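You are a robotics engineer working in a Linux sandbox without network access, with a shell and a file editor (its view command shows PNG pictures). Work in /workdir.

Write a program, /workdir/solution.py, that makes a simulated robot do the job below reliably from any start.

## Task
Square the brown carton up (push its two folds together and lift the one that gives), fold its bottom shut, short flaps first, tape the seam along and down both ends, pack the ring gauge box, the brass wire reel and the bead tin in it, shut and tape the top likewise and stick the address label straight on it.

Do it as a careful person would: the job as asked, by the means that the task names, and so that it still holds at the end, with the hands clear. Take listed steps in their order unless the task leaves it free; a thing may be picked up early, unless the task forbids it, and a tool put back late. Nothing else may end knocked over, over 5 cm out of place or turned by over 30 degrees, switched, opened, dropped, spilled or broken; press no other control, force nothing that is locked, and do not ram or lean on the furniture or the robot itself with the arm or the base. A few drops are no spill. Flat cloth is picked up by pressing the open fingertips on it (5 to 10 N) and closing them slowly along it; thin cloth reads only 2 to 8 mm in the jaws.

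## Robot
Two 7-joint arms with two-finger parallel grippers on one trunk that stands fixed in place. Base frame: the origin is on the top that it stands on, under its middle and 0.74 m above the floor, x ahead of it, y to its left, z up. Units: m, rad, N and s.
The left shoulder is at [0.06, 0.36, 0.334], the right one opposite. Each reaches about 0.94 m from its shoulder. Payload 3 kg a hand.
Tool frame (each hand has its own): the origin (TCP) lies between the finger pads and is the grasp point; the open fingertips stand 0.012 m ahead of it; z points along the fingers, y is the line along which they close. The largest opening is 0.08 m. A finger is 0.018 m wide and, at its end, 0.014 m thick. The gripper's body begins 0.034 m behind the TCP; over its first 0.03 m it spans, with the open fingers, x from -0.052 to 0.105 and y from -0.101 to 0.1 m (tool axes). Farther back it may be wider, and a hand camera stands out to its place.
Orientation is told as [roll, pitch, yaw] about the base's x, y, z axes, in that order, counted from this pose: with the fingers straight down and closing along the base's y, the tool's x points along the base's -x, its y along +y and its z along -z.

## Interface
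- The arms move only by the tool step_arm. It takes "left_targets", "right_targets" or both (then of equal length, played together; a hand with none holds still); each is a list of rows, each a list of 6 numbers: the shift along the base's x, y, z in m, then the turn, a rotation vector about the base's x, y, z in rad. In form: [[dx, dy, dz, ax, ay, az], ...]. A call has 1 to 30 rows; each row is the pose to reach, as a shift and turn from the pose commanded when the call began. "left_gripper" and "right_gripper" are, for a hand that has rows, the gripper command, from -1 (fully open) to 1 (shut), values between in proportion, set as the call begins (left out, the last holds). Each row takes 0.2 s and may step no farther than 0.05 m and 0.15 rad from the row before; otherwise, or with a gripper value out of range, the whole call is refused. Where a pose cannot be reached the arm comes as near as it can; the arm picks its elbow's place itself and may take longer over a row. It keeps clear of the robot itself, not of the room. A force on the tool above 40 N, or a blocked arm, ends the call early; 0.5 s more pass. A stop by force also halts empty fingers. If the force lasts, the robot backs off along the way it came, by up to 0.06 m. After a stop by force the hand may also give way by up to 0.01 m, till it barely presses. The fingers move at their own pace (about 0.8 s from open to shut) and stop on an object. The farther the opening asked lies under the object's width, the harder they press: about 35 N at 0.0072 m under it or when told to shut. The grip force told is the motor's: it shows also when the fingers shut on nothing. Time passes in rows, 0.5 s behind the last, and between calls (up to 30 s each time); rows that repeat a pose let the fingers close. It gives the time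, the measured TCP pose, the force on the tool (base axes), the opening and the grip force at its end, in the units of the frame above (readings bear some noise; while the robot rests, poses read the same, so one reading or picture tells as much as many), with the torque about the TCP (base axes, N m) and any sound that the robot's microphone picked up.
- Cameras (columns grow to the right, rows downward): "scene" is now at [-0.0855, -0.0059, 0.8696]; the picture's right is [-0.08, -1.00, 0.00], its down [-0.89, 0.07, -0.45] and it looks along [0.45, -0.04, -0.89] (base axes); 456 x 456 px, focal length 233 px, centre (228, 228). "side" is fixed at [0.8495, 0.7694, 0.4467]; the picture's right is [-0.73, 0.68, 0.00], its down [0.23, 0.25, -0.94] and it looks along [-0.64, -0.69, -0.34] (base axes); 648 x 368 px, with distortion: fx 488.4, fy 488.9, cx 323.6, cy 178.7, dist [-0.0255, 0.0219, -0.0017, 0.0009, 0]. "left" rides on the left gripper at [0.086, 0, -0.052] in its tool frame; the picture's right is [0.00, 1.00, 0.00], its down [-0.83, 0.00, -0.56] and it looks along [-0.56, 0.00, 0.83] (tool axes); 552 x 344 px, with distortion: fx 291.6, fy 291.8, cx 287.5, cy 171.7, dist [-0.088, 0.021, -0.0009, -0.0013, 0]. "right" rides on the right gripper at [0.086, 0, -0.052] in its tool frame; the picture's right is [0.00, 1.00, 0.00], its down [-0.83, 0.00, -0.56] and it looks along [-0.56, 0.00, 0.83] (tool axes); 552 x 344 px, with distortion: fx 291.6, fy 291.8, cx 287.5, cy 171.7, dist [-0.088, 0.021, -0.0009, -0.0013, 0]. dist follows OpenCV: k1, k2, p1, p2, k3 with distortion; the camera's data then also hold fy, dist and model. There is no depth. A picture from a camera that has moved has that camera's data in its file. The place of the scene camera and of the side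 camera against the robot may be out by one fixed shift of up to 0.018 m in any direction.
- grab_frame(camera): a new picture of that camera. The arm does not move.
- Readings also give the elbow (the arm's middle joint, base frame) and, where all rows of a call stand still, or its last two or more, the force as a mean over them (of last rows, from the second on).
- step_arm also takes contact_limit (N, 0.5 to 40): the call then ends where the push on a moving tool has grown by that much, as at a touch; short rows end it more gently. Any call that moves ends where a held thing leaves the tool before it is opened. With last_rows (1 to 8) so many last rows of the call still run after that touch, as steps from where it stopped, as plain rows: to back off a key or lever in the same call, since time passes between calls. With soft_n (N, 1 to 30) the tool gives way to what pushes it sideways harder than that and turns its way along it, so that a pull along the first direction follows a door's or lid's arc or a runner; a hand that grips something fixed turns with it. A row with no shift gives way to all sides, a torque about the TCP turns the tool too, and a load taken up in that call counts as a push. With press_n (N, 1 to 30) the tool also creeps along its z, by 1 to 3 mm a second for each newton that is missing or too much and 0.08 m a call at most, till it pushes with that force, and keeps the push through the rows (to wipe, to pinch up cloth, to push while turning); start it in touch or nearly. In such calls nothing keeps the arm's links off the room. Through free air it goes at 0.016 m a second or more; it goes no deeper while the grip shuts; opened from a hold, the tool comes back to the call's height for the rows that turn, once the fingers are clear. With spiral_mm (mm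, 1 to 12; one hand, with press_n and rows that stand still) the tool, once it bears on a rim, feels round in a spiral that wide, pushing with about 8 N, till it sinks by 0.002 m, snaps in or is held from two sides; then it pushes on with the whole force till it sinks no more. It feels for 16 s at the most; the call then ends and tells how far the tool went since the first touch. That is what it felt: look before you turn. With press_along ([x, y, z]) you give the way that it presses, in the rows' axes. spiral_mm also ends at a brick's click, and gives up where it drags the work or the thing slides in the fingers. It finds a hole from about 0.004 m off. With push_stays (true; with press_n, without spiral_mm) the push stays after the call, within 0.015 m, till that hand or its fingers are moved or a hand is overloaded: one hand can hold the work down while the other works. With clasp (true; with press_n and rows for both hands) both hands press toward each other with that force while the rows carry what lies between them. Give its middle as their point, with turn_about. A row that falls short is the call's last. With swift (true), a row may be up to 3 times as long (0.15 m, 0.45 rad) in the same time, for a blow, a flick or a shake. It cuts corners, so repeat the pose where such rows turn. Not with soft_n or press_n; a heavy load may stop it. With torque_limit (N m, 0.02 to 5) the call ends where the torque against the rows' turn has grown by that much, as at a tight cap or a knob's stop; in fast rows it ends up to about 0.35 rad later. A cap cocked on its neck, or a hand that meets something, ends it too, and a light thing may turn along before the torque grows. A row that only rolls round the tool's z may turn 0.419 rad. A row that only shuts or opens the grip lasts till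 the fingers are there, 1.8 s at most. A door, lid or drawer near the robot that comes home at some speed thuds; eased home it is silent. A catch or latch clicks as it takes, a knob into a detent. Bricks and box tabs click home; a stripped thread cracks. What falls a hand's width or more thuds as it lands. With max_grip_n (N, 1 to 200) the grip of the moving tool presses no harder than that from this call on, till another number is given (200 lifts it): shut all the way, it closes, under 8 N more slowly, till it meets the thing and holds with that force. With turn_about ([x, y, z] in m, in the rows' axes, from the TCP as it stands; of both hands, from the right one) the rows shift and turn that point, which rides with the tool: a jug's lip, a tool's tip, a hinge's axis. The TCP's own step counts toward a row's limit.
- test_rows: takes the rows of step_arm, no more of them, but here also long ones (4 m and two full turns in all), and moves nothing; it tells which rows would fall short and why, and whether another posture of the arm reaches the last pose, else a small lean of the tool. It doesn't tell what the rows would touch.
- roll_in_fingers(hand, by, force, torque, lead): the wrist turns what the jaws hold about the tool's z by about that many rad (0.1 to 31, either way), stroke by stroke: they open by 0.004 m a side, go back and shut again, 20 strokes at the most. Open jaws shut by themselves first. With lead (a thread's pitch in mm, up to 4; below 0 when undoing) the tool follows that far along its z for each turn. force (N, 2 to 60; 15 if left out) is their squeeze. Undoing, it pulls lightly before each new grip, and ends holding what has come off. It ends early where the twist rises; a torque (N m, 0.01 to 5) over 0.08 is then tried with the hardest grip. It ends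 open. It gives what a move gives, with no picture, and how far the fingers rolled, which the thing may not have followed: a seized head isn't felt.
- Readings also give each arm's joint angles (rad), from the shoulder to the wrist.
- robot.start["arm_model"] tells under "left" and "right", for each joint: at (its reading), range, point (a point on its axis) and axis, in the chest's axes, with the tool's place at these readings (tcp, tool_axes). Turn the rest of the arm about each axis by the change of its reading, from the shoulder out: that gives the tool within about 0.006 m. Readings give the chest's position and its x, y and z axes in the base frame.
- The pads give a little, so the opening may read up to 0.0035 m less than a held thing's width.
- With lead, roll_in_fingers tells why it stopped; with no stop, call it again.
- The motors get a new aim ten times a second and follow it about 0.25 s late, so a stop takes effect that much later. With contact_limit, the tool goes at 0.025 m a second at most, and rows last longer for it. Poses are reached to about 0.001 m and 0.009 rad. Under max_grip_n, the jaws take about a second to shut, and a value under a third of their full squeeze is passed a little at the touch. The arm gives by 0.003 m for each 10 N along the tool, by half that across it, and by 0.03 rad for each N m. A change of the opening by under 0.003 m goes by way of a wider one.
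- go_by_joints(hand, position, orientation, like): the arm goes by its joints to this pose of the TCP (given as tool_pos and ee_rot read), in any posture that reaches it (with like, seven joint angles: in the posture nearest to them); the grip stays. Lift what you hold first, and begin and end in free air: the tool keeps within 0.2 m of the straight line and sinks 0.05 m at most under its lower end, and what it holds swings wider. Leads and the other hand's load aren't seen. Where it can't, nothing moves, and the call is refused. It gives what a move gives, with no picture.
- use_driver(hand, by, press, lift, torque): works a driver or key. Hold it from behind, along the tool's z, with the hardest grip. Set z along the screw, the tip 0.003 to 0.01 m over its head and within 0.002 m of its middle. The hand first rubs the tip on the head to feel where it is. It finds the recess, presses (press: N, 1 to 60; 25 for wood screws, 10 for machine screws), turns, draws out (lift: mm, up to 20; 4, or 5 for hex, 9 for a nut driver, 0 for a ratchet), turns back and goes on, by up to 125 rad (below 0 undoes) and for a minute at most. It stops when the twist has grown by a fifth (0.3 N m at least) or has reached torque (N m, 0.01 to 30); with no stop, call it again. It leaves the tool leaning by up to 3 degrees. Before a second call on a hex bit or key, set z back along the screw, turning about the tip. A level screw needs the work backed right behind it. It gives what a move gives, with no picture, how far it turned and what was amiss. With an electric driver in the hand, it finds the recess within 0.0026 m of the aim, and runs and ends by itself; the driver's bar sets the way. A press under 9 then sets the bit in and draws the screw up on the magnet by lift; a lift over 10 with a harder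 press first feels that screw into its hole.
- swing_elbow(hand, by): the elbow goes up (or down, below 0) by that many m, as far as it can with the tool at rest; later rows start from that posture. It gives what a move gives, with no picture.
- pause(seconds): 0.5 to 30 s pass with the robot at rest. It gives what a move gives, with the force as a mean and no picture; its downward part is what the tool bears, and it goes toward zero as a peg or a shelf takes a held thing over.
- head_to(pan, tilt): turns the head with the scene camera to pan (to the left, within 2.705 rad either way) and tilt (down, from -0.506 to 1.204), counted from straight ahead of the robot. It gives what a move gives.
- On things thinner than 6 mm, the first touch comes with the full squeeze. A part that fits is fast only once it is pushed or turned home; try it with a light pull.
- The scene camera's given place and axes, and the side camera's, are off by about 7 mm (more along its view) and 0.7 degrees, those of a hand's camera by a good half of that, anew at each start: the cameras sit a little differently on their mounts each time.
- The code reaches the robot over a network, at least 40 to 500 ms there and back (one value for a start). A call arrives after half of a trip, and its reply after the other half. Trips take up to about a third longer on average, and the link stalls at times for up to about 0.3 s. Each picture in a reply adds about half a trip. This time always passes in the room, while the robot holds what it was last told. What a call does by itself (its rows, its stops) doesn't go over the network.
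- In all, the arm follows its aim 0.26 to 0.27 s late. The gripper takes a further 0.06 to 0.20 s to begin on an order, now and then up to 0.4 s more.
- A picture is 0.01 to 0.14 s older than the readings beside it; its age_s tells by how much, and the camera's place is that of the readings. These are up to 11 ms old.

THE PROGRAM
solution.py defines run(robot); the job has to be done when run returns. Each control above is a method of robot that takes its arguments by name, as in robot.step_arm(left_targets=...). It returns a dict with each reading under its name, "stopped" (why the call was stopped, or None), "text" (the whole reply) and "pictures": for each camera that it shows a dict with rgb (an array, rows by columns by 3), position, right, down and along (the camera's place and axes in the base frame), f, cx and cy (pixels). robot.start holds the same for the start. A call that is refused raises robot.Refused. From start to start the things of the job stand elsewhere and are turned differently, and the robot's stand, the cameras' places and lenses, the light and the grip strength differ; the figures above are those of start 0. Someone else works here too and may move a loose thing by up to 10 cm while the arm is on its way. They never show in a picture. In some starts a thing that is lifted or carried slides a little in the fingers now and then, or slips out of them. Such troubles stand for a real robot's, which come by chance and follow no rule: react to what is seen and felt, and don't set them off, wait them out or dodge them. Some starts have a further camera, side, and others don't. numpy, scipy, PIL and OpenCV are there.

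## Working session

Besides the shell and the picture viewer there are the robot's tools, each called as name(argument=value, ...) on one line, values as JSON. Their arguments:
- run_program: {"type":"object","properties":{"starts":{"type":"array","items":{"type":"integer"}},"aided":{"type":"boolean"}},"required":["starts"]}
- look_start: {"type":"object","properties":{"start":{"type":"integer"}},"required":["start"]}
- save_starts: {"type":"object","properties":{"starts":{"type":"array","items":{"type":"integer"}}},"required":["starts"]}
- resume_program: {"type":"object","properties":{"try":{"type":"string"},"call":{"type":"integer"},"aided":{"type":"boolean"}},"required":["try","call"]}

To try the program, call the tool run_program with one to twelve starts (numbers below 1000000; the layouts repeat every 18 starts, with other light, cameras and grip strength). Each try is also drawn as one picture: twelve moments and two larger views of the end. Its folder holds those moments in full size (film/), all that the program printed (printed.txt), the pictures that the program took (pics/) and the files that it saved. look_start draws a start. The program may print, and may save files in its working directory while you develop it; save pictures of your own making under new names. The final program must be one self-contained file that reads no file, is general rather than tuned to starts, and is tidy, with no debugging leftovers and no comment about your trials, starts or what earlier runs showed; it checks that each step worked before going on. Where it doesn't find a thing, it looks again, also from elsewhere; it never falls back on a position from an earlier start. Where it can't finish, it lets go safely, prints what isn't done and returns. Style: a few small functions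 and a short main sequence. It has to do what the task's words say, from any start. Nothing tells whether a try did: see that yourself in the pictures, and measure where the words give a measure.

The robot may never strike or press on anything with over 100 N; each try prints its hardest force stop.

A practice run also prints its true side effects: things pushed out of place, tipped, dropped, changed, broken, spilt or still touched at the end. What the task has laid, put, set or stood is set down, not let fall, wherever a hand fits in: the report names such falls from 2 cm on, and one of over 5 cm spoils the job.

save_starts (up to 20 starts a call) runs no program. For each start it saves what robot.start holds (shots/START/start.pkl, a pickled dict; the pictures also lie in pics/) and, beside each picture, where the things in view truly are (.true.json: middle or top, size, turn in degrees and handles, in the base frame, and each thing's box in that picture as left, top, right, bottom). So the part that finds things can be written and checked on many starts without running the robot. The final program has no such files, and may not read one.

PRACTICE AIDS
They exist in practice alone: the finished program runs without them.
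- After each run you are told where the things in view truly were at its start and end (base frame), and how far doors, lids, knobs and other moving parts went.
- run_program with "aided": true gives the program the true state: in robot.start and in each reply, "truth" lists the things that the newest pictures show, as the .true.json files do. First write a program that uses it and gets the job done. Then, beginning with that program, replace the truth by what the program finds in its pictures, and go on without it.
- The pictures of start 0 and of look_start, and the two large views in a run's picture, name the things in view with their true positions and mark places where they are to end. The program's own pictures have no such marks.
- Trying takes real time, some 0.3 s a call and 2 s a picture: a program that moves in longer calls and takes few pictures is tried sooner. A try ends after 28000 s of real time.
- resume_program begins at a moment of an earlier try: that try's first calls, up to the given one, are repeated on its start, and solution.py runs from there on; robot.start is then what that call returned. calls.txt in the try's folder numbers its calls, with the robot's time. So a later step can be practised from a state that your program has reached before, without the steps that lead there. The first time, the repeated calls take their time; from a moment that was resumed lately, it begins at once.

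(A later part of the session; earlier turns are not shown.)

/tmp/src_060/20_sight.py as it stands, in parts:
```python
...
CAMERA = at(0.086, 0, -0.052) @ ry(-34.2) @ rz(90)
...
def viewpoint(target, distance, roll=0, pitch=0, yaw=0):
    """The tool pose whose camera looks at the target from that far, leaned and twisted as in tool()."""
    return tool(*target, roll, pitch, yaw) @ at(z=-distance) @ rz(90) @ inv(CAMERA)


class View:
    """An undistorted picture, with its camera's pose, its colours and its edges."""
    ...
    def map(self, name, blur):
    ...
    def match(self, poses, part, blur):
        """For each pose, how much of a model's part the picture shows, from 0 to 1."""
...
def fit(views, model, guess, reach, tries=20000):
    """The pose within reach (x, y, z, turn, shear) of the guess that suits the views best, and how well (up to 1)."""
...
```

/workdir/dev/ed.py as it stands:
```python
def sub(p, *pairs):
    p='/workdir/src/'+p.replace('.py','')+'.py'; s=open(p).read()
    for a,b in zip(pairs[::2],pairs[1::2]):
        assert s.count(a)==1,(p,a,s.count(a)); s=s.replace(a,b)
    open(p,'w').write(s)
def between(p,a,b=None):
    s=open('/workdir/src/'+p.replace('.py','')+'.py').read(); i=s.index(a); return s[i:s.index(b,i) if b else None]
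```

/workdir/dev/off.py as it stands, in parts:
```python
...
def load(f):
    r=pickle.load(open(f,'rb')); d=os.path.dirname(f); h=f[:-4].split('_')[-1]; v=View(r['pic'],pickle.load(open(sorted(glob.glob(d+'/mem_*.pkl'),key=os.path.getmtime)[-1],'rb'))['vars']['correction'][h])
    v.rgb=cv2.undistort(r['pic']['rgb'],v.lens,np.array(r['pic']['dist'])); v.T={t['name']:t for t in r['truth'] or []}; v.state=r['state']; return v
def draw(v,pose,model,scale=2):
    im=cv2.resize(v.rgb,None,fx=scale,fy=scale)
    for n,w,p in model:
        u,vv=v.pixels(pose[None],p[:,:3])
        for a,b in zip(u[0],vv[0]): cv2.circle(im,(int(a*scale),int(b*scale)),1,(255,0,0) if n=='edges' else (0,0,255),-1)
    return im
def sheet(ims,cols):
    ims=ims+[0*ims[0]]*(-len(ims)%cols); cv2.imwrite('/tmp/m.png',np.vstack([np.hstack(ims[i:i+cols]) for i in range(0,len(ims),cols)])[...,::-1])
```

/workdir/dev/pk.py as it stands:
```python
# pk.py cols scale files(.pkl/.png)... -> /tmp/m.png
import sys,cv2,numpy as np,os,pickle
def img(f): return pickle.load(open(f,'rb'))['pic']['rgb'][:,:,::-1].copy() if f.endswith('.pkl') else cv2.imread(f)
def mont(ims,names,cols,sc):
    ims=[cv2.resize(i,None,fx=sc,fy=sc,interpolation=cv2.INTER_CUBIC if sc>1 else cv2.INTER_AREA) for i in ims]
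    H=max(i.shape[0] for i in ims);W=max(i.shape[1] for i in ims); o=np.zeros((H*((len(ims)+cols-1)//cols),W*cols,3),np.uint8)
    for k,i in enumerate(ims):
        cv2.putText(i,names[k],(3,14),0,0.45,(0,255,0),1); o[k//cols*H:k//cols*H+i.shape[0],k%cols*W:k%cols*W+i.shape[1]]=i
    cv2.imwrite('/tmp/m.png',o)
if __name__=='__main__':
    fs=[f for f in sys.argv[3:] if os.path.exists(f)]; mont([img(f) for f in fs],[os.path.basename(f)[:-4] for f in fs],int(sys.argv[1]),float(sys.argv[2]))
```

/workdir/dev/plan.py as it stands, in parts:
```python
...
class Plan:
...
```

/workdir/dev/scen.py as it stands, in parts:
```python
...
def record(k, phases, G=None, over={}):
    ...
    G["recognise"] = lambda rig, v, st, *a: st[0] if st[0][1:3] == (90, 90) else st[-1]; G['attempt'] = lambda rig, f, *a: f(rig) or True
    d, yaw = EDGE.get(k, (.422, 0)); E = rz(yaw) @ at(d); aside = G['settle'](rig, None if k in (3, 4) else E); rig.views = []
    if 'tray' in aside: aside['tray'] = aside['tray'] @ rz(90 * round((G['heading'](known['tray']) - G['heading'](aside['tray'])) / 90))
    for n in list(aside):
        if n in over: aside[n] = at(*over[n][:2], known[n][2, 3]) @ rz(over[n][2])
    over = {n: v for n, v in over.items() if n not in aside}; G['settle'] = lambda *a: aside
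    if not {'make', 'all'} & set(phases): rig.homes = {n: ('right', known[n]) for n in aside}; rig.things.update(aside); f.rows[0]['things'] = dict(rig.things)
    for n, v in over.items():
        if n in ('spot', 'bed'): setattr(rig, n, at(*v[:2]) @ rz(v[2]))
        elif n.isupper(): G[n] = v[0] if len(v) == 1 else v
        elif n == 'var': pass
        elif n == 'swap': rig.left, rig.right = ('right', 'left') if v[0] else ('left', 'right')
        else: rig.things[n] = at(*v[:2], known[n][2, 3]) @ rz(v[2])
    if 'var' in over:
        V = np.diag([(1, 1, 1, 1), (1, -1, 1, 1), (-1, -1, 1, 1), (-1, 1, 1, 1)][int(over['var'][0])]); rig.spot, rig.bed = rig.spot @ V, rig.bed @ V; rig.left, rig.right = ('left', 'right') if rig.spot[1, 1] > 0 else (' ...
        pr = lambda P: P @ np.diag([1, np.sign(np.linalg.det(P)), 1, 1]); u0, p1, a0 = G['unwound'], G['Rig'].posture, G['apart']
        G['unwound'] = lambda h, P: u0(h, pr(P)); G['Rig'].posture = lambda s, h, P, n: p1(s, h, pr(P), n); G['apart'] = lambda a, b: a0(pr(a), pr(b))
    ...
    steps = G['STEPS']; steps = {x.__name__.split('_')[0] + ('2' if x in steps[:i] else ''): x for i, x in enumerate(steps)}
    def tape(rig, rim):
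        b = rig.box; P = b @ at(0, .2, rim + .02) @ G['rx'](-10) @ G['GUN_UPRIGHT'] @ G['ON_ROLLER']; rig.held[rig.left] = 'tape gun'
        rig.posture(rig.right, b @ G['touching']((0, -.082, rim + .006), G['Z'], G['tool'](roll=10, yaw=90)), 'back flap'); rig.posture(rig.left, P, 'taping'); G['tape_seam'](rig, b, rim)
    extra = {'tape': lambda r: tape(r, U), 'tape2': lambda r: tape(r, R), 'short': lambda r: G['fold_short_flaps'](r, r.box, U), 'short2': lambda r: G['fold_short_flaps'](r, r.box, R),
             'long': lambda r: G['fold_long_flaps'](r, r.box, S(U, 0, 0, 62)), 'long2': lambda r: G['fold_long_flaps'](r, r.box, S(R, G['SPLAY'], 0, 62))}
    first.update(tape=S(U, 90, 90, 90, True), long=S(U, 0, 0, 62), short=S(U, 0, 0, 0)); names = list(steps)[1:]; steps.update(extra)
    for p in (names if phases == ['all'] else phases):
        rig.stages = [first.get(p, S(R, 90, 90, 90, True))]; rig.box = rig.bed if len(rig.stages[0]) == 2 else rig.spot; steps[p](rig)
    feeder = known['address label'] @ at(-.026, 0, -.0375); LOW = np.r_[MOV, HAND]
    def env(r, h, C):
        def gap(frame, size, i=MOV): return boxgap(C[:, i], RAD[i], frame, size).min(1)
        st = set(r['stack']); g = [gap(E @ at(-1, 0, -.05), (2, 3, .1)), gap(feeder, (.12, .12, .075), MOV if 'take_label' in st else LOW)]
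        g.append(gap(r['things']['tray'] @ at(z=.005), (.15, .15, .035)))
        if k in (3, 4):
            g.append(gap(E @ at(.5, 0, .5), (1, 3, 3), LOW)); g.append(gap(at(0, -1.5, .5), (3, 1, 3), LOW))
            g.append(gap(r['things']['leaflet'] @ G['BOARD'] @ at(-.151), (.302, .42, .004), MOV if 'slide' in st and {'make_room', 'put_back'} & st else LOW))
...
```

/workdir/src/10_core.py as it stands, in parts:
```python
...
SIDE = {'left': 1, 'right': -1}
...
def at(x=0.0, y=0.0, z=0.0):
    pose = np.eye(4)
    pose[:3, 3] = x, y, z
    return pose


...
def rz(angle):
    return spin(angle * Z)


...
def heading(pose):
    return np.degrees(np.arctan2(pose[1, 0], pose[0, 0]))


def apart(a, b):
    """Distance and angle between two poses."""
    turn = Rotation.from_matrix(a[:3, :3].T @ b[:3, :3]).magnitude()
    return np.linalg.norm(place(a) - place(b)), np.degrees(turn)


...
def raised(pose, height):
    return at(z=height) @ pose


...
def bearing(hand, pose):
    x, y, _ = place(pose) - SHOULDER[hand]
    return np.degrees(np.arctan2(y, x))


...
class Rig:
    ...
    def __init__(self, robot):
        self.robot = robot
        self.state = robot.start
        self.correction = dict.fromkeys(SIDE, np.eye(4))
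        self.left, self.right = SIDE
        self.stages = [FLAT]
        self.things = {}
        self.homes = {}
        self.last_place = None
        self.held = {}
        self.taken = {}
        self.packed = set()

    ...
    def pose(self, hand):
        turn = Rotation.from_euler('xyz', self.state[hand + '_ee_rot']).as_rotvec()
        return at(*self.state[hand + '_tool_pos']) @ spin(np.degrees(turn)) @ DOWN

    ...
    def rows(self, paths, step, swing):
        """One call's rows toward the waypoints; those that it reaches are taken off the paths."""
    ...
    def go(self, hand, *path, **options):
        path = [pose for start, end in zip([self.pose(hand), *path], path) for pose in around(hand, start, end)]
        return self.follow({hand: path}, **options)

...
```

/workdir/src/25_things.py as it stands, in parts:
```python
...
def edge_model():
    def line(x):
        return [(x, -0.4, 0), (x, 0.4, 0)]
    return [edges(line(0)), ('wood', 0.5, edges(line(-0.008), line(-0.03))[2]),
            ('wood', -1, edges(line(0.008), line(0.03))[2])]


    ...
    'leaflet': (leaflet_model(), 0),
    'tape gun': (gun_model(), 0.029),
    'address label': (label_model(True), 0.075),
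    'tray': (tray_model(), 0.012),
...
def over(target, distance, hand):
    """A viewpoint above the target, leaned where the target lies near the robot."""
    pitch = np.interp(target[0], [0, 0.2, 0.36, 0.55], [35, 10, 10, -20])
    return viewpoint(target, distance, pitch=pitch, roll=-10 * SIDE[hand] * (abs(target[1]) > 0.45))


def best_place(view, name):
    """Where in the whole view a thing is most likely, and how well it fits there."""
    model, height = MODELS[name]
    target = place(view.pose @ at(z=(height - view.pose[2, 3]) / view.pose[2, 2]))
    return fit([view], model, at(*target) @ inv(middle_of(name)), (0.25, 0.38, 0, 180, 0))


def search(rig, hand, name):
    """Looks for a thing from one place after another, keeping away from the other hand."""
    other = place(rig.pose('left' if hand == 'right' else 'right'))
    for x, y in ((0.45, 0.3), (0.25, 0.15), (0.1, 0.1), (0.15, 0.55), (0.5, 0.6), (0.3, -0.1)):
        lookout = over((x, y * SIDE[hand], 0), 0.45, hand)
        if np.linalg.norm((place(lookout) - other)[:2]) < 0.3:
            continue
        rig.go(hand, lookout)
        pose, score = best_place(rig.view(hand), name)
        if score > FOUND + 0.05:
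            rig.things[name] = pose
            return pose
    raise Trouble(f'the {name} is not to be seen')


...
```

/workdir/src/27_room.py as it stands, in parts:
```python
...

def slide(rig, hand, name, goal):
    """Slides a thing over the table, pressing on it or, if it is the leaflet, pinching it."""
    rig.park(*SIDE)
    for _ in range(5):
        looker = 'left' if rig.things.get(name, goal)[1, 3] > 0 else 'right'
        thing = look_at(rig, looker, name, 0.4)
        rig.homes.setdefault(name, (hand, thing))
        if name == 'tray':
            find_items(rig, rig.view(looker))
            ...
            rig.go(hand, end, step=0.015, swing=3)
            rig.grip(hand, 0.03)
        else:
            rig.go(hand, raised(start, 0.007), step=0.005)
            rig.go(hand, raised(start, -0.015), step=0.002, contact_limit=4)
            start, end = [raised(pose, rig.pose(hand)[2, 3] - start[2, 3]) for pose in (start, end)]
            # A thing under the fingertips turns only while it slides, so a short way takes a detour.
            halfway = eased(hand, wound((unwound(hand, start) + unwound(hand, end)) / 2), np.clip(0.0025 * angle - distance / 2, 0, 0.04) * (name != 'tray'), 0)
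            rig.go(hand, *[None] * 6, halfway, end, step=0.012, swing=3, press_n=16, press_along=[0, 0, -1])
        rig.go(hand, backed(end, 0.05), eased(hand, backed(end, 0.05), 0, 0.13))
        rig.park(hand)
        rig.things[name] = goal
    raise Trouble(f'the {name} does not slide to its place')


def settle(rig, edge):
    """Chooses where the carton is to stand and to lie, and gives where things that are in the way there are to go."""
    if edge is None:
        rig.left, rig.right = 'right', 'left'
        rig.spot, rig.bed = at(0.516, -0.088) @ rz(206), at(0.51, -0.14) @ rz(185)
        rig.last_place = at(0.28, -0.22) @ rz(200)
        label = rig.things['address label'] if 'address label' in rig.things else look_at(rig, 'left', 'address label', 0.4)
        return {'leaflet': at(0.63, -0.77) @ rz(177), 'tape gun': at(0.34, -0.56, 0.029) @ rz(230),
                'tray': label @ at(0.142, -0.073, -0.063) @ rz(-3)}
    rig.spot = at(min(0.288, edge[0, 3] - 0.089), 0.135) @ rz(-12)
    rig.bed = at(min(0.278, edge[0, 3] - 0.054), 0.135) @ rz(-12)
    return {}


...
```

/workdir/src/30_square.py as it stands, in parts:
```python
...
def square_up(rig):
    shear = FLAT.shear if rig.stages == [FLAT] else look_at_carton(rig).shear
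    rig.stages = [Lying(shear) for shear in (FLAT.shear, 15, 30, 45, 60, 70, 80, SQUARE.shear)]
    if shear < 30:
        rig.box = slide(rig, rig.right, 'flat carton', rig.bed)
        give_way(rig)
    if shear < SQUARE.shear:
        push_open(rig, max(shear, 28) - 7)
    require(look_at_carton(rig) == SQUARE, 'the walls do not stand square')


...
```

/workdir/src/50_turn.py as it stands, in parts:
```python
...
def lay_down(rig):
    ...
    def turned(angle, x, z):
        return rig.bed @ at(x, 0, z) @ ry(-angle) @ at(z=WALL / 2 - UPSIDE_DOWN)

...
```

```bash
cd /workdir/dev; python - <<'E'
from ed import *
sub('27_room', """    rig.spot = at(min(0.288""", """    if heading(edge) > 20:
        rig.spot, rig.bed, rig.last_place = at(0.253, 0.1) @ rz(14), at(0.345, -0.03) @ rz(-5), at(0.17, 0.15) @ rz(30)
        rig.route = [at(0.2, 0.17) @ rz(43), at(0.29, 0.08) @ rz(25)]
        return {'tray': at(0.37, -0.28, 0.012) @ rz(15)}
    rig.spot = at(min(0.288""",
"def slide(rig, hand, name, goal):", "def slide(rig, hand, name, goal, route=()):",
"""            rig.go(hand, *[None] * 6, halfway, end, step""", """            way = [raised(pose @ handle, start[2, 3] - (pose @ handle)[2, 3]) for pose in route if apart(pose, goal)[0] < distance]
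            rig.go(hand, *[None] * 6, *way or [halfway], end, step""")
sub('30_square', "'flat carton', rig.bed)", "'flat carton', rig.bed, rig.route)")
sub('10_core', "        self.last_place = None\n", "        self.last_place = None\n        self.route = []\n")
E
time N=12 python grid.py 5 short,long,tape,long2,tape2 spot 0.24,0.27,0.3 0.03,0.06,0.09 -12,-4,4,12 -s
```

```text
12.9 (0.24, 0.09, 4.0) env=-0.004 lim4=-0.148 lim7=-0.018 lim7=0.058 pole=0.001 sv=0.042
13.8 (0.24, 0.09, -4.0) arms=0.034 lim4=-0.030 lim4=0.098 lim7=-0.024 lim7=-0.045 pole=-0.006 sv=0.042
22.0 (0.24, 0.09, -12.0) arms=0.039 arms=0.043 env=0.005 lim4=0.032 lim4=0.075 pole=-0.005 pole=-0.015 pole=-0.035 pole=-0.039 pole=0.001 sv=0.040 sv=0.041
25.8 (0.24, 0.09, 12.0) env=-0.016 env=-0.031 lim4=-0.282 lim7=-0.017 own=-0.003 own=0.006
27.9 (0.27, 0.09, 4.0) arms=0.010 arms=0.022 err=-0.010 lim4=-0.055 lim7=0.016 sv=0.016 sv=0.026
32.0 (0.27, 0.09, -4.0) arms=-0.002 arms=0.004 cross=0.015 err=-0.006 lim4=0.060 lim7=0.014 lim7=0.035 sv=0.005 sv=0.029
51.4 (0.27, 0.09, 12.0) arms=-0.007 arms=0.008 cross=0.010 err=-0.006 lim4=-0.178 lim7=-0.252 lim7=-0.417 lim7=0.036 sv=0.005 sv=0.030
64.0 (0.24, 0.06, 12.0) arms=-0.014 arms=0.025 cross=-0.002 env=-0.005 err=-0.009 lim4=-0.274 lim4=0.095 lim4=0.097 lim7=-0.220 lim7=-0.347 own=-0.002 own=0.012 sv=0.005 sv=0
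140.1 (0.27, 0.09, -12.0) arms=-0.008 arms=-0.082 cross=-0.079 cross=0.013 env=-0.056 fore=-0.030 lim4=-0.966 lim4=0.092 lim7=-0.014 lim7=-0.096 pole=0.000 sv=0.008 sv=0.040
1064.8 (0.24, 0.06, -12.0) arms=-0.034 arms=-0.099 cross=-0.023 cross=-0.082 env=-0.060 env=0.006 err=-0.120 fore=-0.035 lim4=-0.045 lim4=-1.066 lim4=0.094 lim7=-0.281 lim7=0.09
2154.7 (0.24, 0.06, 4.0) arms=0.012 arms=0.019 env=0.001 err=-0.186 lim4=-0.140 pole=-0.002 pole=-0.012 sv=0.010 sv=0.012
2273.3 (0.24, 0.06, -4.0) arms=-0.002 arms=-0.004 cross=0.004 cross=0.013 env=0.011 err=-0.191 lim2=0.091 lim4=-0.020 lim4=0.033 lim7=-0.177 pole=-0.005 sv=0.001 sv=0.005 sv=0.
real	0m56.610s
user	1m39.314s
sys	0m2.128s
```

```bash
cd /workdir/dev; time N=10 python grid.py 5 short,long,tape,long2,tape2 spot 0.215,0.23,0.245 0.1,0.115,0.13 -10,-5,0 -s
```

```text
7.7 (0.245, 0.115, 0.0) lim4=-0.073 lim7=0.047 lim7=0.081 pole=-0.008
7.9 (0.245, 0.13, 0.0) lim4=-0.073 pole=-0.009
8.8 (0.245, 0.13, -5.0) lim4=-0.019 lim7=0.062 lim7=0.081 pole=-0.016 pole=0.003
9.0 (0.245, 0.115, -5.0) lim4=-0.008 lim7=0.030 lim7=0.032 pole=-0.014
9.6 (0.245, 0.1, 0.0) lim4=-0.073 lim7=0.016 lim7=0.046 pole=-0.004
11.5 (0.245, 0.1, -5.0) arms=0.040 lim4=-0.004 lim7=-0.003 lim7=-0.008 pole=-0.010
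12.2 (0.23, 0.1, 0.0) env=0.003 lim4=-0.119 lim7=-0.012 lim7=0.014 pole=-0.007 pole=0.002
12.4 (0.245, 0.13, -10.0) lim4=0.033 lim7=0.014 lim7=0.035 pole=-0.000 pole=-0.005 pole=-0.021
12.9 (0.245, 0.115, -10.0) arms=0.041 env=0.011 lim4=0.044 lim7=-0.008 lim7=0.011 pole=-0.001 pole=-0.019 pole=0.001
13.1 (0.23, 0.13, 0.0) env=0.007 lim2=0.062 lim4=-0.120 lim7=0.077 lim7=0.078 pole=-0.004 pole=-0.019
real	0m40.796s
user	1m11.243s
sys	0m1.421s
```

```bash
cd /workdir/dev; python scen.py 13 stand,shut,lay,splay,pack,shut2,stick | sed 's/\[.*\] //'; for s in 0.243,0.115,-9; do python scen.py 5 square,stand,shut,lay,splay,pack,shut2,stick spot=$s | sed 's/\[.*\] //'; done
```

```text
13 park L lim4=0.021@fold_short_flaps:fold+11
13 front flap L jump=2.3
13 back flap R pole=-0.011@fold_long_flaps:fold+29
13 park L lim4=0.030@close_in:clos+4
13 beside the gun R pole=-0.045@hold_back_flap:hold+5
13 gun back L lim4=0.036@put_down:put_+3
13 left end L lim4=0.040@lay_down:lay_+26
13 park L arms=0.019@splay_front_flap:spla+17
13 park R sv=0.042@splay_front_flap:spla+13 pole=0.002@splay_front_flap:spla+23 arms=0.016@splay_front_flap:spla+19
13 splaying L arms=0.016@splay_front_flap:spla+19
13 park L lim4=0.017@fold_short_flaps:fold+11
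13 short flaps R pole=-0.000@fold_long_flaps:fold+25
13 back flap R sv=0.042@fold_long_flaps:fold+29 pole=-0.015@fold_long_flaps:fold+29
13 park L lim4=0.030@close_in:clos+4
13 beside the gun R pole=-0.048@hold_back_flap:hold+5
13 gun back L lim4=0.036@put_down:put_+3
13 total 66.1
5 right fold R sv=0.040@come_down:come+6
5 right fold R sv=0.037@push_open:push+4
5 park L lim4=0.035@fold_short_flaps:fold+11
5 park L lim4=-0.154@close_in:clos+4 sv=0.042@take_gun:take+7 err=-0.007@take_gun:take+3 own=-0.018@close_in:clos+4
5 beside the gun R pole=-0.046@hold_back_flap:hold+5
5 gun back L sv=0.022@put_down:put_+7 err=-0.011@put_down:put_+3
5 left end L sv=0.027@lay_down:lay_+26 err=-0.017@lay_down:lay_+25
5 right end R env=0.011@lay_down:lay_+20
5 park L arms=0.024@splay_front_flap:spla+17
5 park R arms=0.020@splay_front_flap:spla+19
5 splaying L arms=0.020@splay_front_flap:spla+19
5 park L lim4=0.025@fold_short_flaps:fold+11
5 back flap R sv=0.038@fold_long_flaps:fold+29 pole=0.002@fold_long_flaps:fold+29
5 park L lim4=-0.154@close_in:clos+4 sv=0.042@take_gun:take+7 err=-0.007@take_gun:take+3 own=-0.018@close_in:clos+4
5 beside the gun R pole=-0.055@hold_back_flap:hold+5
5 gun back L sv=0.022@put_down:put_+7 err=-0.011@put_down:put_+3
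5 total 112.0
```

```bash
cd /workdir/dev; python - <<'E'
from ed import *
sub('27_room', """rig.spot, rig.bed, rig.last_place = at(0.253, 0.1) @ rz(14), at(0.345, -0.03) @ rz(-5), at(0.17, 0.15) @ rz(30)
        rig.route = [at(0.2, 0.17) @ rz(43), at(0.29, 0.08) @ rz(25)]""", """rig.spot, rig.bed, rig.rest = at(0.243, 0.115) @ rz(-9), at(0.345, -0.03) @ rz(-5), at(0.275, 0.11) @ rz(-10)
        rig.route, rig.last_place = [at(0.2, 0.17) @ rz(43), at(0.29, 0.08) @ rz(25)], at(0.17, 0.15) @ rz(30)""",
"    rig.bed = at(min(0.278", "    rig.bed = rig.rest = at(min(0.278",
"""        rig.spot, rig.bed = at(0.516, -0.088) @ rz(206), at(0.51, -0.14) @ rz(185)
        rig.last_place = at(0.28, -0.22) @ rz(200)
""", """        rig.spot, rig.last_place = at(0.516, -0.088) @ rz(206), at(0.28, -0.22) @ rz(200)
        rig.bed = rig.rest = at(0.51, -0.14) @ rz(185)
""")
sub('50_turn', "return rig.bed @ at(x, 0, z)", "return rig.rest @ at(x, 0, z)", "rig.box = rig.bed", "rig.box = rig.rest")
sub('25_things', """    pitch = np.interp(target[0], [0, 0.2""", """    if target[0] < -0.1:
        return viewpoint(target, distance, yaw=bearing(hand, at(*target)) - 30 * SIDE[hand])
    pitch = np.interp(target[0], [0, 0.2""", "(0.15, 0.55), (0.5, 0.6)", "(0.15, 0.55), (-0.25, 0.55), (0.5, 0.6)")
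s=open('scen.py').read().replace("rig.box = rig.bed if len(rig.stages[0]) == 2 else rig.spot","rig.box = (rig.rest if p == 'stand2' else rig.bed) if len(rig.stages[0]) == 2 else rig.spot").replace("('spot', 'bed')","('spot', 'bed', 'rest', 'last place')"); open('scen.py','w').write(s)
E
python scen.py 5 all | sed 's/\[.*\] //'; python - <<'E'
from scen import *
f, env = record(5, ['shut']); p = Plan(f.rows, f.posts, env, True)
for st in p.S:
    if st.h=='left':
        last=None
        for t in range(len(st.w)):
            if st.w[t][:4] in('look','clos','take','put_','retu') and t%3==0 and (st.name=='gun back' or 'take_gun' in p.rows[st.t0+t]['stack']): print(st.w[t], st.Q[st.i,t].round(1), f.G['unwound'](st.h,p.rows[st.t0+t]['P'][st.h]).round(2))
E
cd ..; python dev/pk.py 3 0.8 runs/040_start23/p00[2367]*t.pkl runs/040_start23/p009* runs/040_start23/p010*
```

```text
5 right fold R sv=0.040@come_down:come+6
5 right fold R sv=0.037@push_open:push+4
5 park L lim4=0.035@fold_short_flaps:fold+11
5 park L sv=0.029@take_gun:take+7 err=-0.010@take_gun:take+3
5 beside the gun R pole=-0.046@hold_back_flap:hold+5
5 gun back L sv=0.022@put_down:put_+7 err=-0.011@put_down:put_+3
5 left end L lim4=0.046@lay_down:lay_+26 sv=0.037@lay_down:lay_+25 err=-0.019@lay_down:lay_+25
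5 right end R env=0.011@lay_down:lay_+20
5 park L arms=0.024@splay_front_flap:spla+17
5 park R arms=0.020@splay_front_flap:spla+19
5 splaying L arms=0.020@splay_front_flap:spla+19
5 park L lim4=0.025@fold_short_flaps:fold+11
5 back flap R sv=0.038@fold_long_flaps:fold+29 pole=0.002@fold_long_flaps:fold+29
5 park L sv=0.029@take_gun:take+7 err=-0.010@take_gun:take+3
5 beside the gun R pole=-0.055@hold_back_flap:hold+5
5 gun back L sv=0.022@put_down:put_+7 err=-0.011@put_down:put_+3
5 total 109.0
look_at:look+4 [-0.6 -0.5 -0.1  2.6 -0.   1.2 -0. ] [ 0.35  0.58  0.33 -4.02  2.37  0.   35.87]
look_at:look+4 [-0.7 -0.5 -0.2  2.6 -0.1  1.3 -0. ] [ 0.25  0.65  0.33 -8.03  4.74  0.   49.75]
look_at:look+4 [-0.9 -0.4 -0.4  2.5 -0.2  1.3 -0. ] [  0.15   0.71   0.32 -12.05   7.11   0.    63.62]
look_at:look+4 [-1.  -0.4 -0.5  2.4 -0.2  1.4 -0. ] [  0.05   0.73   0.32 -15.98   6.17   0.    77.49]
look_at:look+4 [-1.2 -0.5 -0.6  2.5 -0.3  1.5  0. ] [ -0.04   0.67   0.32 -19.72  -1.38   0.    91.37]
look_at:look+4 [-1.4 -0.6 -0.7  2.5 -0.3  1.6  0. ] [ -0.13   0.62   0.32 -23.45  -8.93   0.   105.24]
look_at:look+4 [-1.4 -0.4 -0.9  2.3 -0.4  1.7 -0.1] [ -0.23   0.56   0.32 -27.19 -16.48   0.   119.11]
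close_in:clos+4 [-1.4 -0.4 -1.   2.4 -0.5  1.5 -0.3] [ -0.27   0.55   0.28 -25.75  -9.83   0.   104.05]
close_in:clos+4 [-1.3 -0.4 -1.1  2.5 -0.7  1.1 -0.6] [ -0.28   0.57   0.21 -21.71   3.93   0.    74.53]
close_in:clos+4 [-1.1 -0.1 -1.4  2.6 -0.9  0.7 -0.9] [ -0.29   0.59   0.15 -17.68  17.68   0.    45.  ]
close_in:clos+4 [-1.1 -0.  -1.3  2.8 -1.   0.5 -0.8] [ -0.24   0.57   0.11 -17.68  17.68   0.    45.  ]
take_gun:take+3 [-1.2  0.3 -1.2  2.9 -0.8  0.2 -0.8] [ -0.21   0.55   0.06 -17.68  17.68   0.    45.  ]
take_gun:take+4 [-1.4  0.5 -1.   2.8 -0.7  0.1 -0.9] [ -0.22   0.54   0.03 -17.68  17.68   0.    45.  ]
take_gun:take+7 [-1.2  0.1 -1.3  2.8 -0.8  0.4 -0.9] [ -0.25   0.56   0.1  -17.68  17.68   0.    45.  ]
take_gun:take+7 [-1.1 -0.3 -1.2  2.8 -1.   0.8 -0.7] [ -0.2    0.61   0.14 -15.9   17.55   0.    39.58]
take_gun:take+7 [-0.9 -0.3 -1.1  2.8 -0.9  0.9 -0.7] [ -0.1    0.67   0.15 -13.23  17.35   0.    31.46]
take_gun:take+7 [-0.6 -0.2 -1.   2.7 -0.6  0.9 -0.7] [ -0.     0.73   0.16 -10.56  17.15   0.    23.33]
take_gun:take+7 [-0.5  0.  -1.   2.5 -0.3  0.8 -0.9] [ 0.09  0.78  0.17 -7.89 16.96  0.   15.21]
take_gun:take+7 [-0.3 -0.  -0.8  2.5 -0.3  0.9 -0.8] [ 0.19  0.76  0.18 -6.   18.05  0.    7.86]
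take_gun:take+7 [-0.2 -0.1 -0.7  2.5 -0.3  1.  -0.7] [ 0.28  0.69  0.19 -4.5  19.79  0.    0.89]
take_gun:take+7 [-0.1 -0.  -0.6  2.4 -0.2  1.1 -0.6] [ 0.37  0.63  0.2  -3.   21.52  0.   -6.07]
take_gun:take+7 [ 0.   0.1 -0.5  2.3 -0.1  1.2 -0.6] [  0.46   0.56   0.21  -1.5   23.26   0.   -13.04]
take_gun:take+7 [ 0.1  0.3 -0.4  2.  -0.   1.3 -0.6] [  0.55   0.5    0.22  -0.    25.     0.   -20.  ]
return_gun:retu+6 [ 0.   0.3 -0.3  2.  -0.   1.3 -0.6] [  0.55   0.5    0.22   0.    25.    -0.   -20.  ]
put_down:put_+3 [-0.   0.1 -0.4  2.3 -0.1  1.2 -0.6] [  0.46   0.56   0.21  -1.5   23.26   0.   -13.04]
put_down:put_+3 [-0.1 -0.  -0.5  2.4 -0.2  1.1 -0.6] [ 0.37  0.63  0.2  -3.   21.52  0.   -6.07]
put_down:put_+3 [-0.3 -0.1 -0.6  2.5 -0.3  1.  -0.7] [ 0.28  0.69  0.19 -4.5  19.79  0.    0.89]
put_down:put_+3 [-0.4 -0.  -0.8  2.5 -0.3  0.9 -0.8] [ 0.19  0.76  0.18 -6.   18.05  0.    7.86]
put_down:put_+3 [-0.5  0.  -0.9  2.5 -0.3  0.8 -0.9] [ 0.09  0.78  0.17 -7.89 16.96  0.   15.21]
put_down:put_+3 [-0.7 -0.2 -1.   2.7 -0.6  0.9 -0.7] [ -0.     0.73   0.16 -10.56  17.15   0.    23.33]
put_down:put_+3 [-0.9 -0.3 -1.1  2.8 -0.9  0.9 -0.7] [ -0.1    0.67   0.15 -13.23  17.35   0.    31.46]
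put_down:put_+3 [-1.1 -0.3 -1.2  2.8 -1.   0.8 -0.7] [ -0.2    0.61   0.14 -15.9   17.55   0.    39.58]
put_down:put_+3 [-1.1  0.1 -1.4  2.8 -0.8  0.4 -0.9] [ -0.25   0.56   0.11 -17.68  17.68   0.    45.  ]
put_down:put_+3 [-1.3  0.4 -1.1  2.8 -0.7  0.1 -0.9] [ -0.22   0.54   0.04 -17.68  17.68   0.    45.  ]
put_down:put_+7 [-1.3  0.4 -1.1  2.9 -0.7  0.1 -0.9] [ -0.21   0.55   0.05 -17.68  17.68   0.    45.  ]
put_down:put_+7 [-0.5  0.2 -2.   2.8 -0.6  0.5 -1.1] [ -0.25   0.57   0.13 -17.68  17.68   0.    45.  ]
```

View /tmp/m.png

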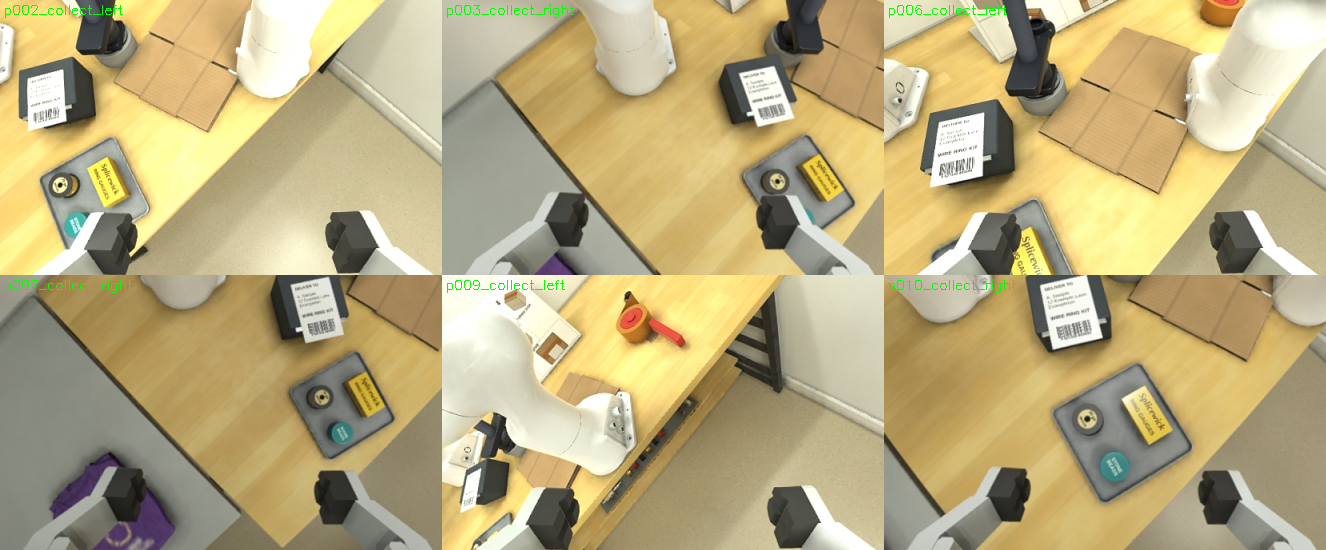

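```bash
cd /workdir/runs; grep -H 'left the tool' */log.txt | grep -v '!!' | cut -c1-150; cd ../dev; python - <<'E'
from off import *
import pickle
d='../runs/040_start23'
def ld(n):
    f=glob.glob(f'{d}/p{n:03d}*')[0]; r=pickle.load(open(f,'rb')); v=View(r['pic'],np.eye(4)); print(n, v.pose[:3,3], v.pose[:3,2]); return v
V={n:ld(n) for n in (2,3,6,7,9,10)}
for n,v in V.items():
    print(n, *[f"{name[:8]} {P[:2,3].round(3)} {heading(P):.0f} {s:.2f} |" for name in ('flat carton','tape gun','address label','tray') for P,s in [best_place(v,name)]])
for pair in ((2,3),(6,7)):
    P,s=fit([V[n] for n in pair], edge_model(), at(0.38), (0.2,0,0,50,0), 3000); print('edge',P[:2,3],heading(P),s)
print(viewpoint((0.22,0.27,0),0.5,pitch=15)@CAMERA)
E
```

```text
035_start7/log.txt:[21] st1 L p=[0.2262 0.0035 0.1519] F=[-0.1 -0.4 -0.3] T=[-0.0 -0.0 -0.0] o=0.0802 q=[0.3 0.3 0.3 2.4 1.0 1.4 -0.7] stopped in row 
042_start67/log.txt:[192] st7 R p=[0.2055 -0.1536 0.2315] F=[0.3 0.3 0.0] T=[0.0 -0.0 -0.0] o=0.0 q=[0.4 -0.4 0.5 2.7 0.2 1.5 -0.0] stopped in row 7 (
044_start60/log.txt:[162] st7 R p=[0.3217 -0.2122 0.2284] F=[-0.2 0.7 0.2] T=[-0.0 0.0 0.0] o=0.0 q=[0.3 -0.3 0.3 2.6 -0.2 1.3 -0.4] stopped in row 7 
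044_start73/log.txt:[74] st11 L p=[0.4621 0.5302 0.1785] F=[0.4 -0.7 0.4] T=[0.0 -0.0 0.0] o=0.0002 q=[-0.2 0.1 -0.2 2.3 -0.1 1.1 -0.4] stopped in row
060_start139/log.txt:[107] st15 L p=[0.2597 0.587 0.1515] F=[-0.4 0.9 0.1] T=[-0.0 -0.0 0.0] o=0.0 q=[-0.5 -0.2 -0.2 2.8 -0.4 0.9 -0.5] stopped in row
060_start139/log.txt:[236] st7 R p=[0.2431 -0.067 0.2061] F=[0.2 0.5 0.0] T=[-0.0 0.0 -0.1] o=0.0 q=[0.4 -0.3 0.4 2.7 0.7 1.1 0.7] stopped in row 7 (r
061_start3/log.txt:[199] st17 R p=[0.2187 -0.726 0.1238] F=[-0.6 0.2 -1.4] T=[0.0 -0.1 -0.0] o=0.0 q=[-1.6 0.1 0.3 2.6 0.5 0.8 0.6] stopped in row 15 
062_start4/log.txt:[249] st23 R p=[0.5854 -0.3891 0.3785] F=[-0.3 0.8 0.2] T=[-0.0 -0.0 -0.0] o=0.0 q=[1.3 -0.3 -1.6 2.2 -2.2 -0.5 1.9] stopped in row
2 [0.3497 0.27   0.4833] [-0.2587  0.002  -0.9659]
3 [ 0.3497 -0.2704  0.4853] [-0.2584 -0.0003 -0.9661]
6 [0.3239 0.1508 0.3899] [-0.4991 -0.0023 -0.8665]
7 [ 0.349  -0.2489  0.5015] [-0.0006 -0.0028 -1.    ]
9 [0.2327 0.7619 0.4522] [-0.4221 -0.3855 -0.8205]
10 [ 0.3693 -0.0196  0.3954] [-0.1742  0.0011 -0.9848]
2 flat car [0.059 0.157] 62 0.27 | tape gun [0.027 0.096] -74 0.14 | address  [ 0.16  -0.095] 15 0.96 | tray [ 0.339 -0.011] -149 0.54 |
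3 flat car [ 0.059 -0.535] -46 0.36 | tape gun [ 0.188 -0.19 ] 153 0.12 | address  [ 0.155 -0.088] 14 0.94 | tray [ 0.335 -0.015] 30 0.58 |
6 flat car [0.052 0.165] 62 0.44 | tape gun [0.023 0.107] -74 0.16 | address  [ 0.162 -0.094] 15 0.94 | tray [ 0.113 -0.128] 14 0.49 |
7 flat car [ 0.06  -0.531] -46 0.24 | tape gun [ 0.553 -0.148] 136 0.12 | address  [ 0.156 -0.087] 13 0.74 | tray [ 0.333 -0.008] -60 0.78 |
9 flat car [0.027 0.713] -134 0.27 | tape gun [-0.369  0.433] 45 0.38 | address  [0.036 0.281] 74 0.40 | tray [-0.133  0.823] 136 0.33 |
10 flat car [0.145 0.2  ] -136 0.28 | tape gun [ 0.285 -0.095] -155 0.10 | address  [ 0.154 -0.086] 13 0.80 | tray [ 0.33  -0.007] -60 0.82 |
edge [ 0.5175 -0.    ] 43.071063700927745 0.13117501
edge [ 0.5195 -0.    ] 43.40015706946357 0.2083624
[[-0.      0.9659 -0.2588  0.3494]
 [ 1.      0.      0.      0.27  ]
 [ 0.     -0.2588 -0.9659  0.483 ]
 [ 0.      0.      0.      1.    ]]
```

```bash
cd /workdir/dev; python - <<'E'
from off import *
import pickle
d='../runs/040_start23'
ims=[]
for n in (2,3,6):
    f=glob.glob(f'{d}/p{n:03d}*')[0]; r=pickle.load(open(f,'rb')); v=View(r['pic'],np.eye(4)); v.rgb=cv2.undistort(r['pic']['rgb'],v.lens,np.array(r['pic']['dist']))
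    ims.append(draw(v, at(0.47)@rz(43), edge_model(),1)); ims.append(np.uint8(255*np.dstack([v.map('wood',0),v.map('card',0),v.map('white',0)])))
    print([ (p[0], v.match((at(0.47)@rz(43))[None],p,0.7)) for p in edge_model()])
    for uv in ((150,120),(240,100),(230,40),(400,250),(20,160),(500,50)): print(uv, r['pic']['rgb'][uv[1],uv[0]], v.tone[uv[1],uv[0]].round(2))
sheet(ims,2)
E
```

```text
[('edges', array([0.0155], dtype=float32)), ('wood', array([0.0106], dtype=float32)), ('wood', array([0.0176], dtype=float32))]
(150, 120) [255 227 129] [-0.05  0.05  0.16]
(240, 100) [224 183 121] [ 0.03 -0.09 -0.03]
(230, 40) [232 191 129] [ 0.03 -0.09  0.01]
(400, 250) [213 200 159] [-0.1  -0.25  0.03]
(20, 160) [255 222 130] [-0.13 -0.29  0.23]
(500, 50) [217 214 186] [-0.14 -0.34  0.08]
[('edges', array([0.0297], dtype=float32)), ('wood', array([0.1026], dtype=float32)), ('wood', array([0.0901], dtype=float32))]
(150, 120) [194 164  97] [ 0.03  0.05 -0.16]
(240, 100) [213 207 184] [-0.11 -0.36  0.08]
(230, 40) [217 213 193] [-0.12 -0.38  0.1 ]
(400, 250) [59 56 47] [-0.14 -0.42 -0.66]
(20, 160) [149 153 141] [-0.16 -0.39 -0.22]
(500, 50) [183 149 101] [ 0.11  0.01 -0.79]
[('edges', array([0.0043], dtype=float32)), ('wood', array([0.0287], dtype=float32)), ('wood', array([0.], dtype=float32))]
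(150, 120) [233 195 109] [ 0.02  0.03 -0.02]
(240, 100) [246 209 118] [0.   0.01 0.02]
(230, 40) [239 202 113] [-0.    0.01  0.08]
(400, 250) [254 237 140] [-0.1  -0.05  0.18]
(20, 160) [200 195 171] [ 0.01  0.03 -0.29]
(500, 50) [255 255 254] [-0.16 -0.45  0.24]
```

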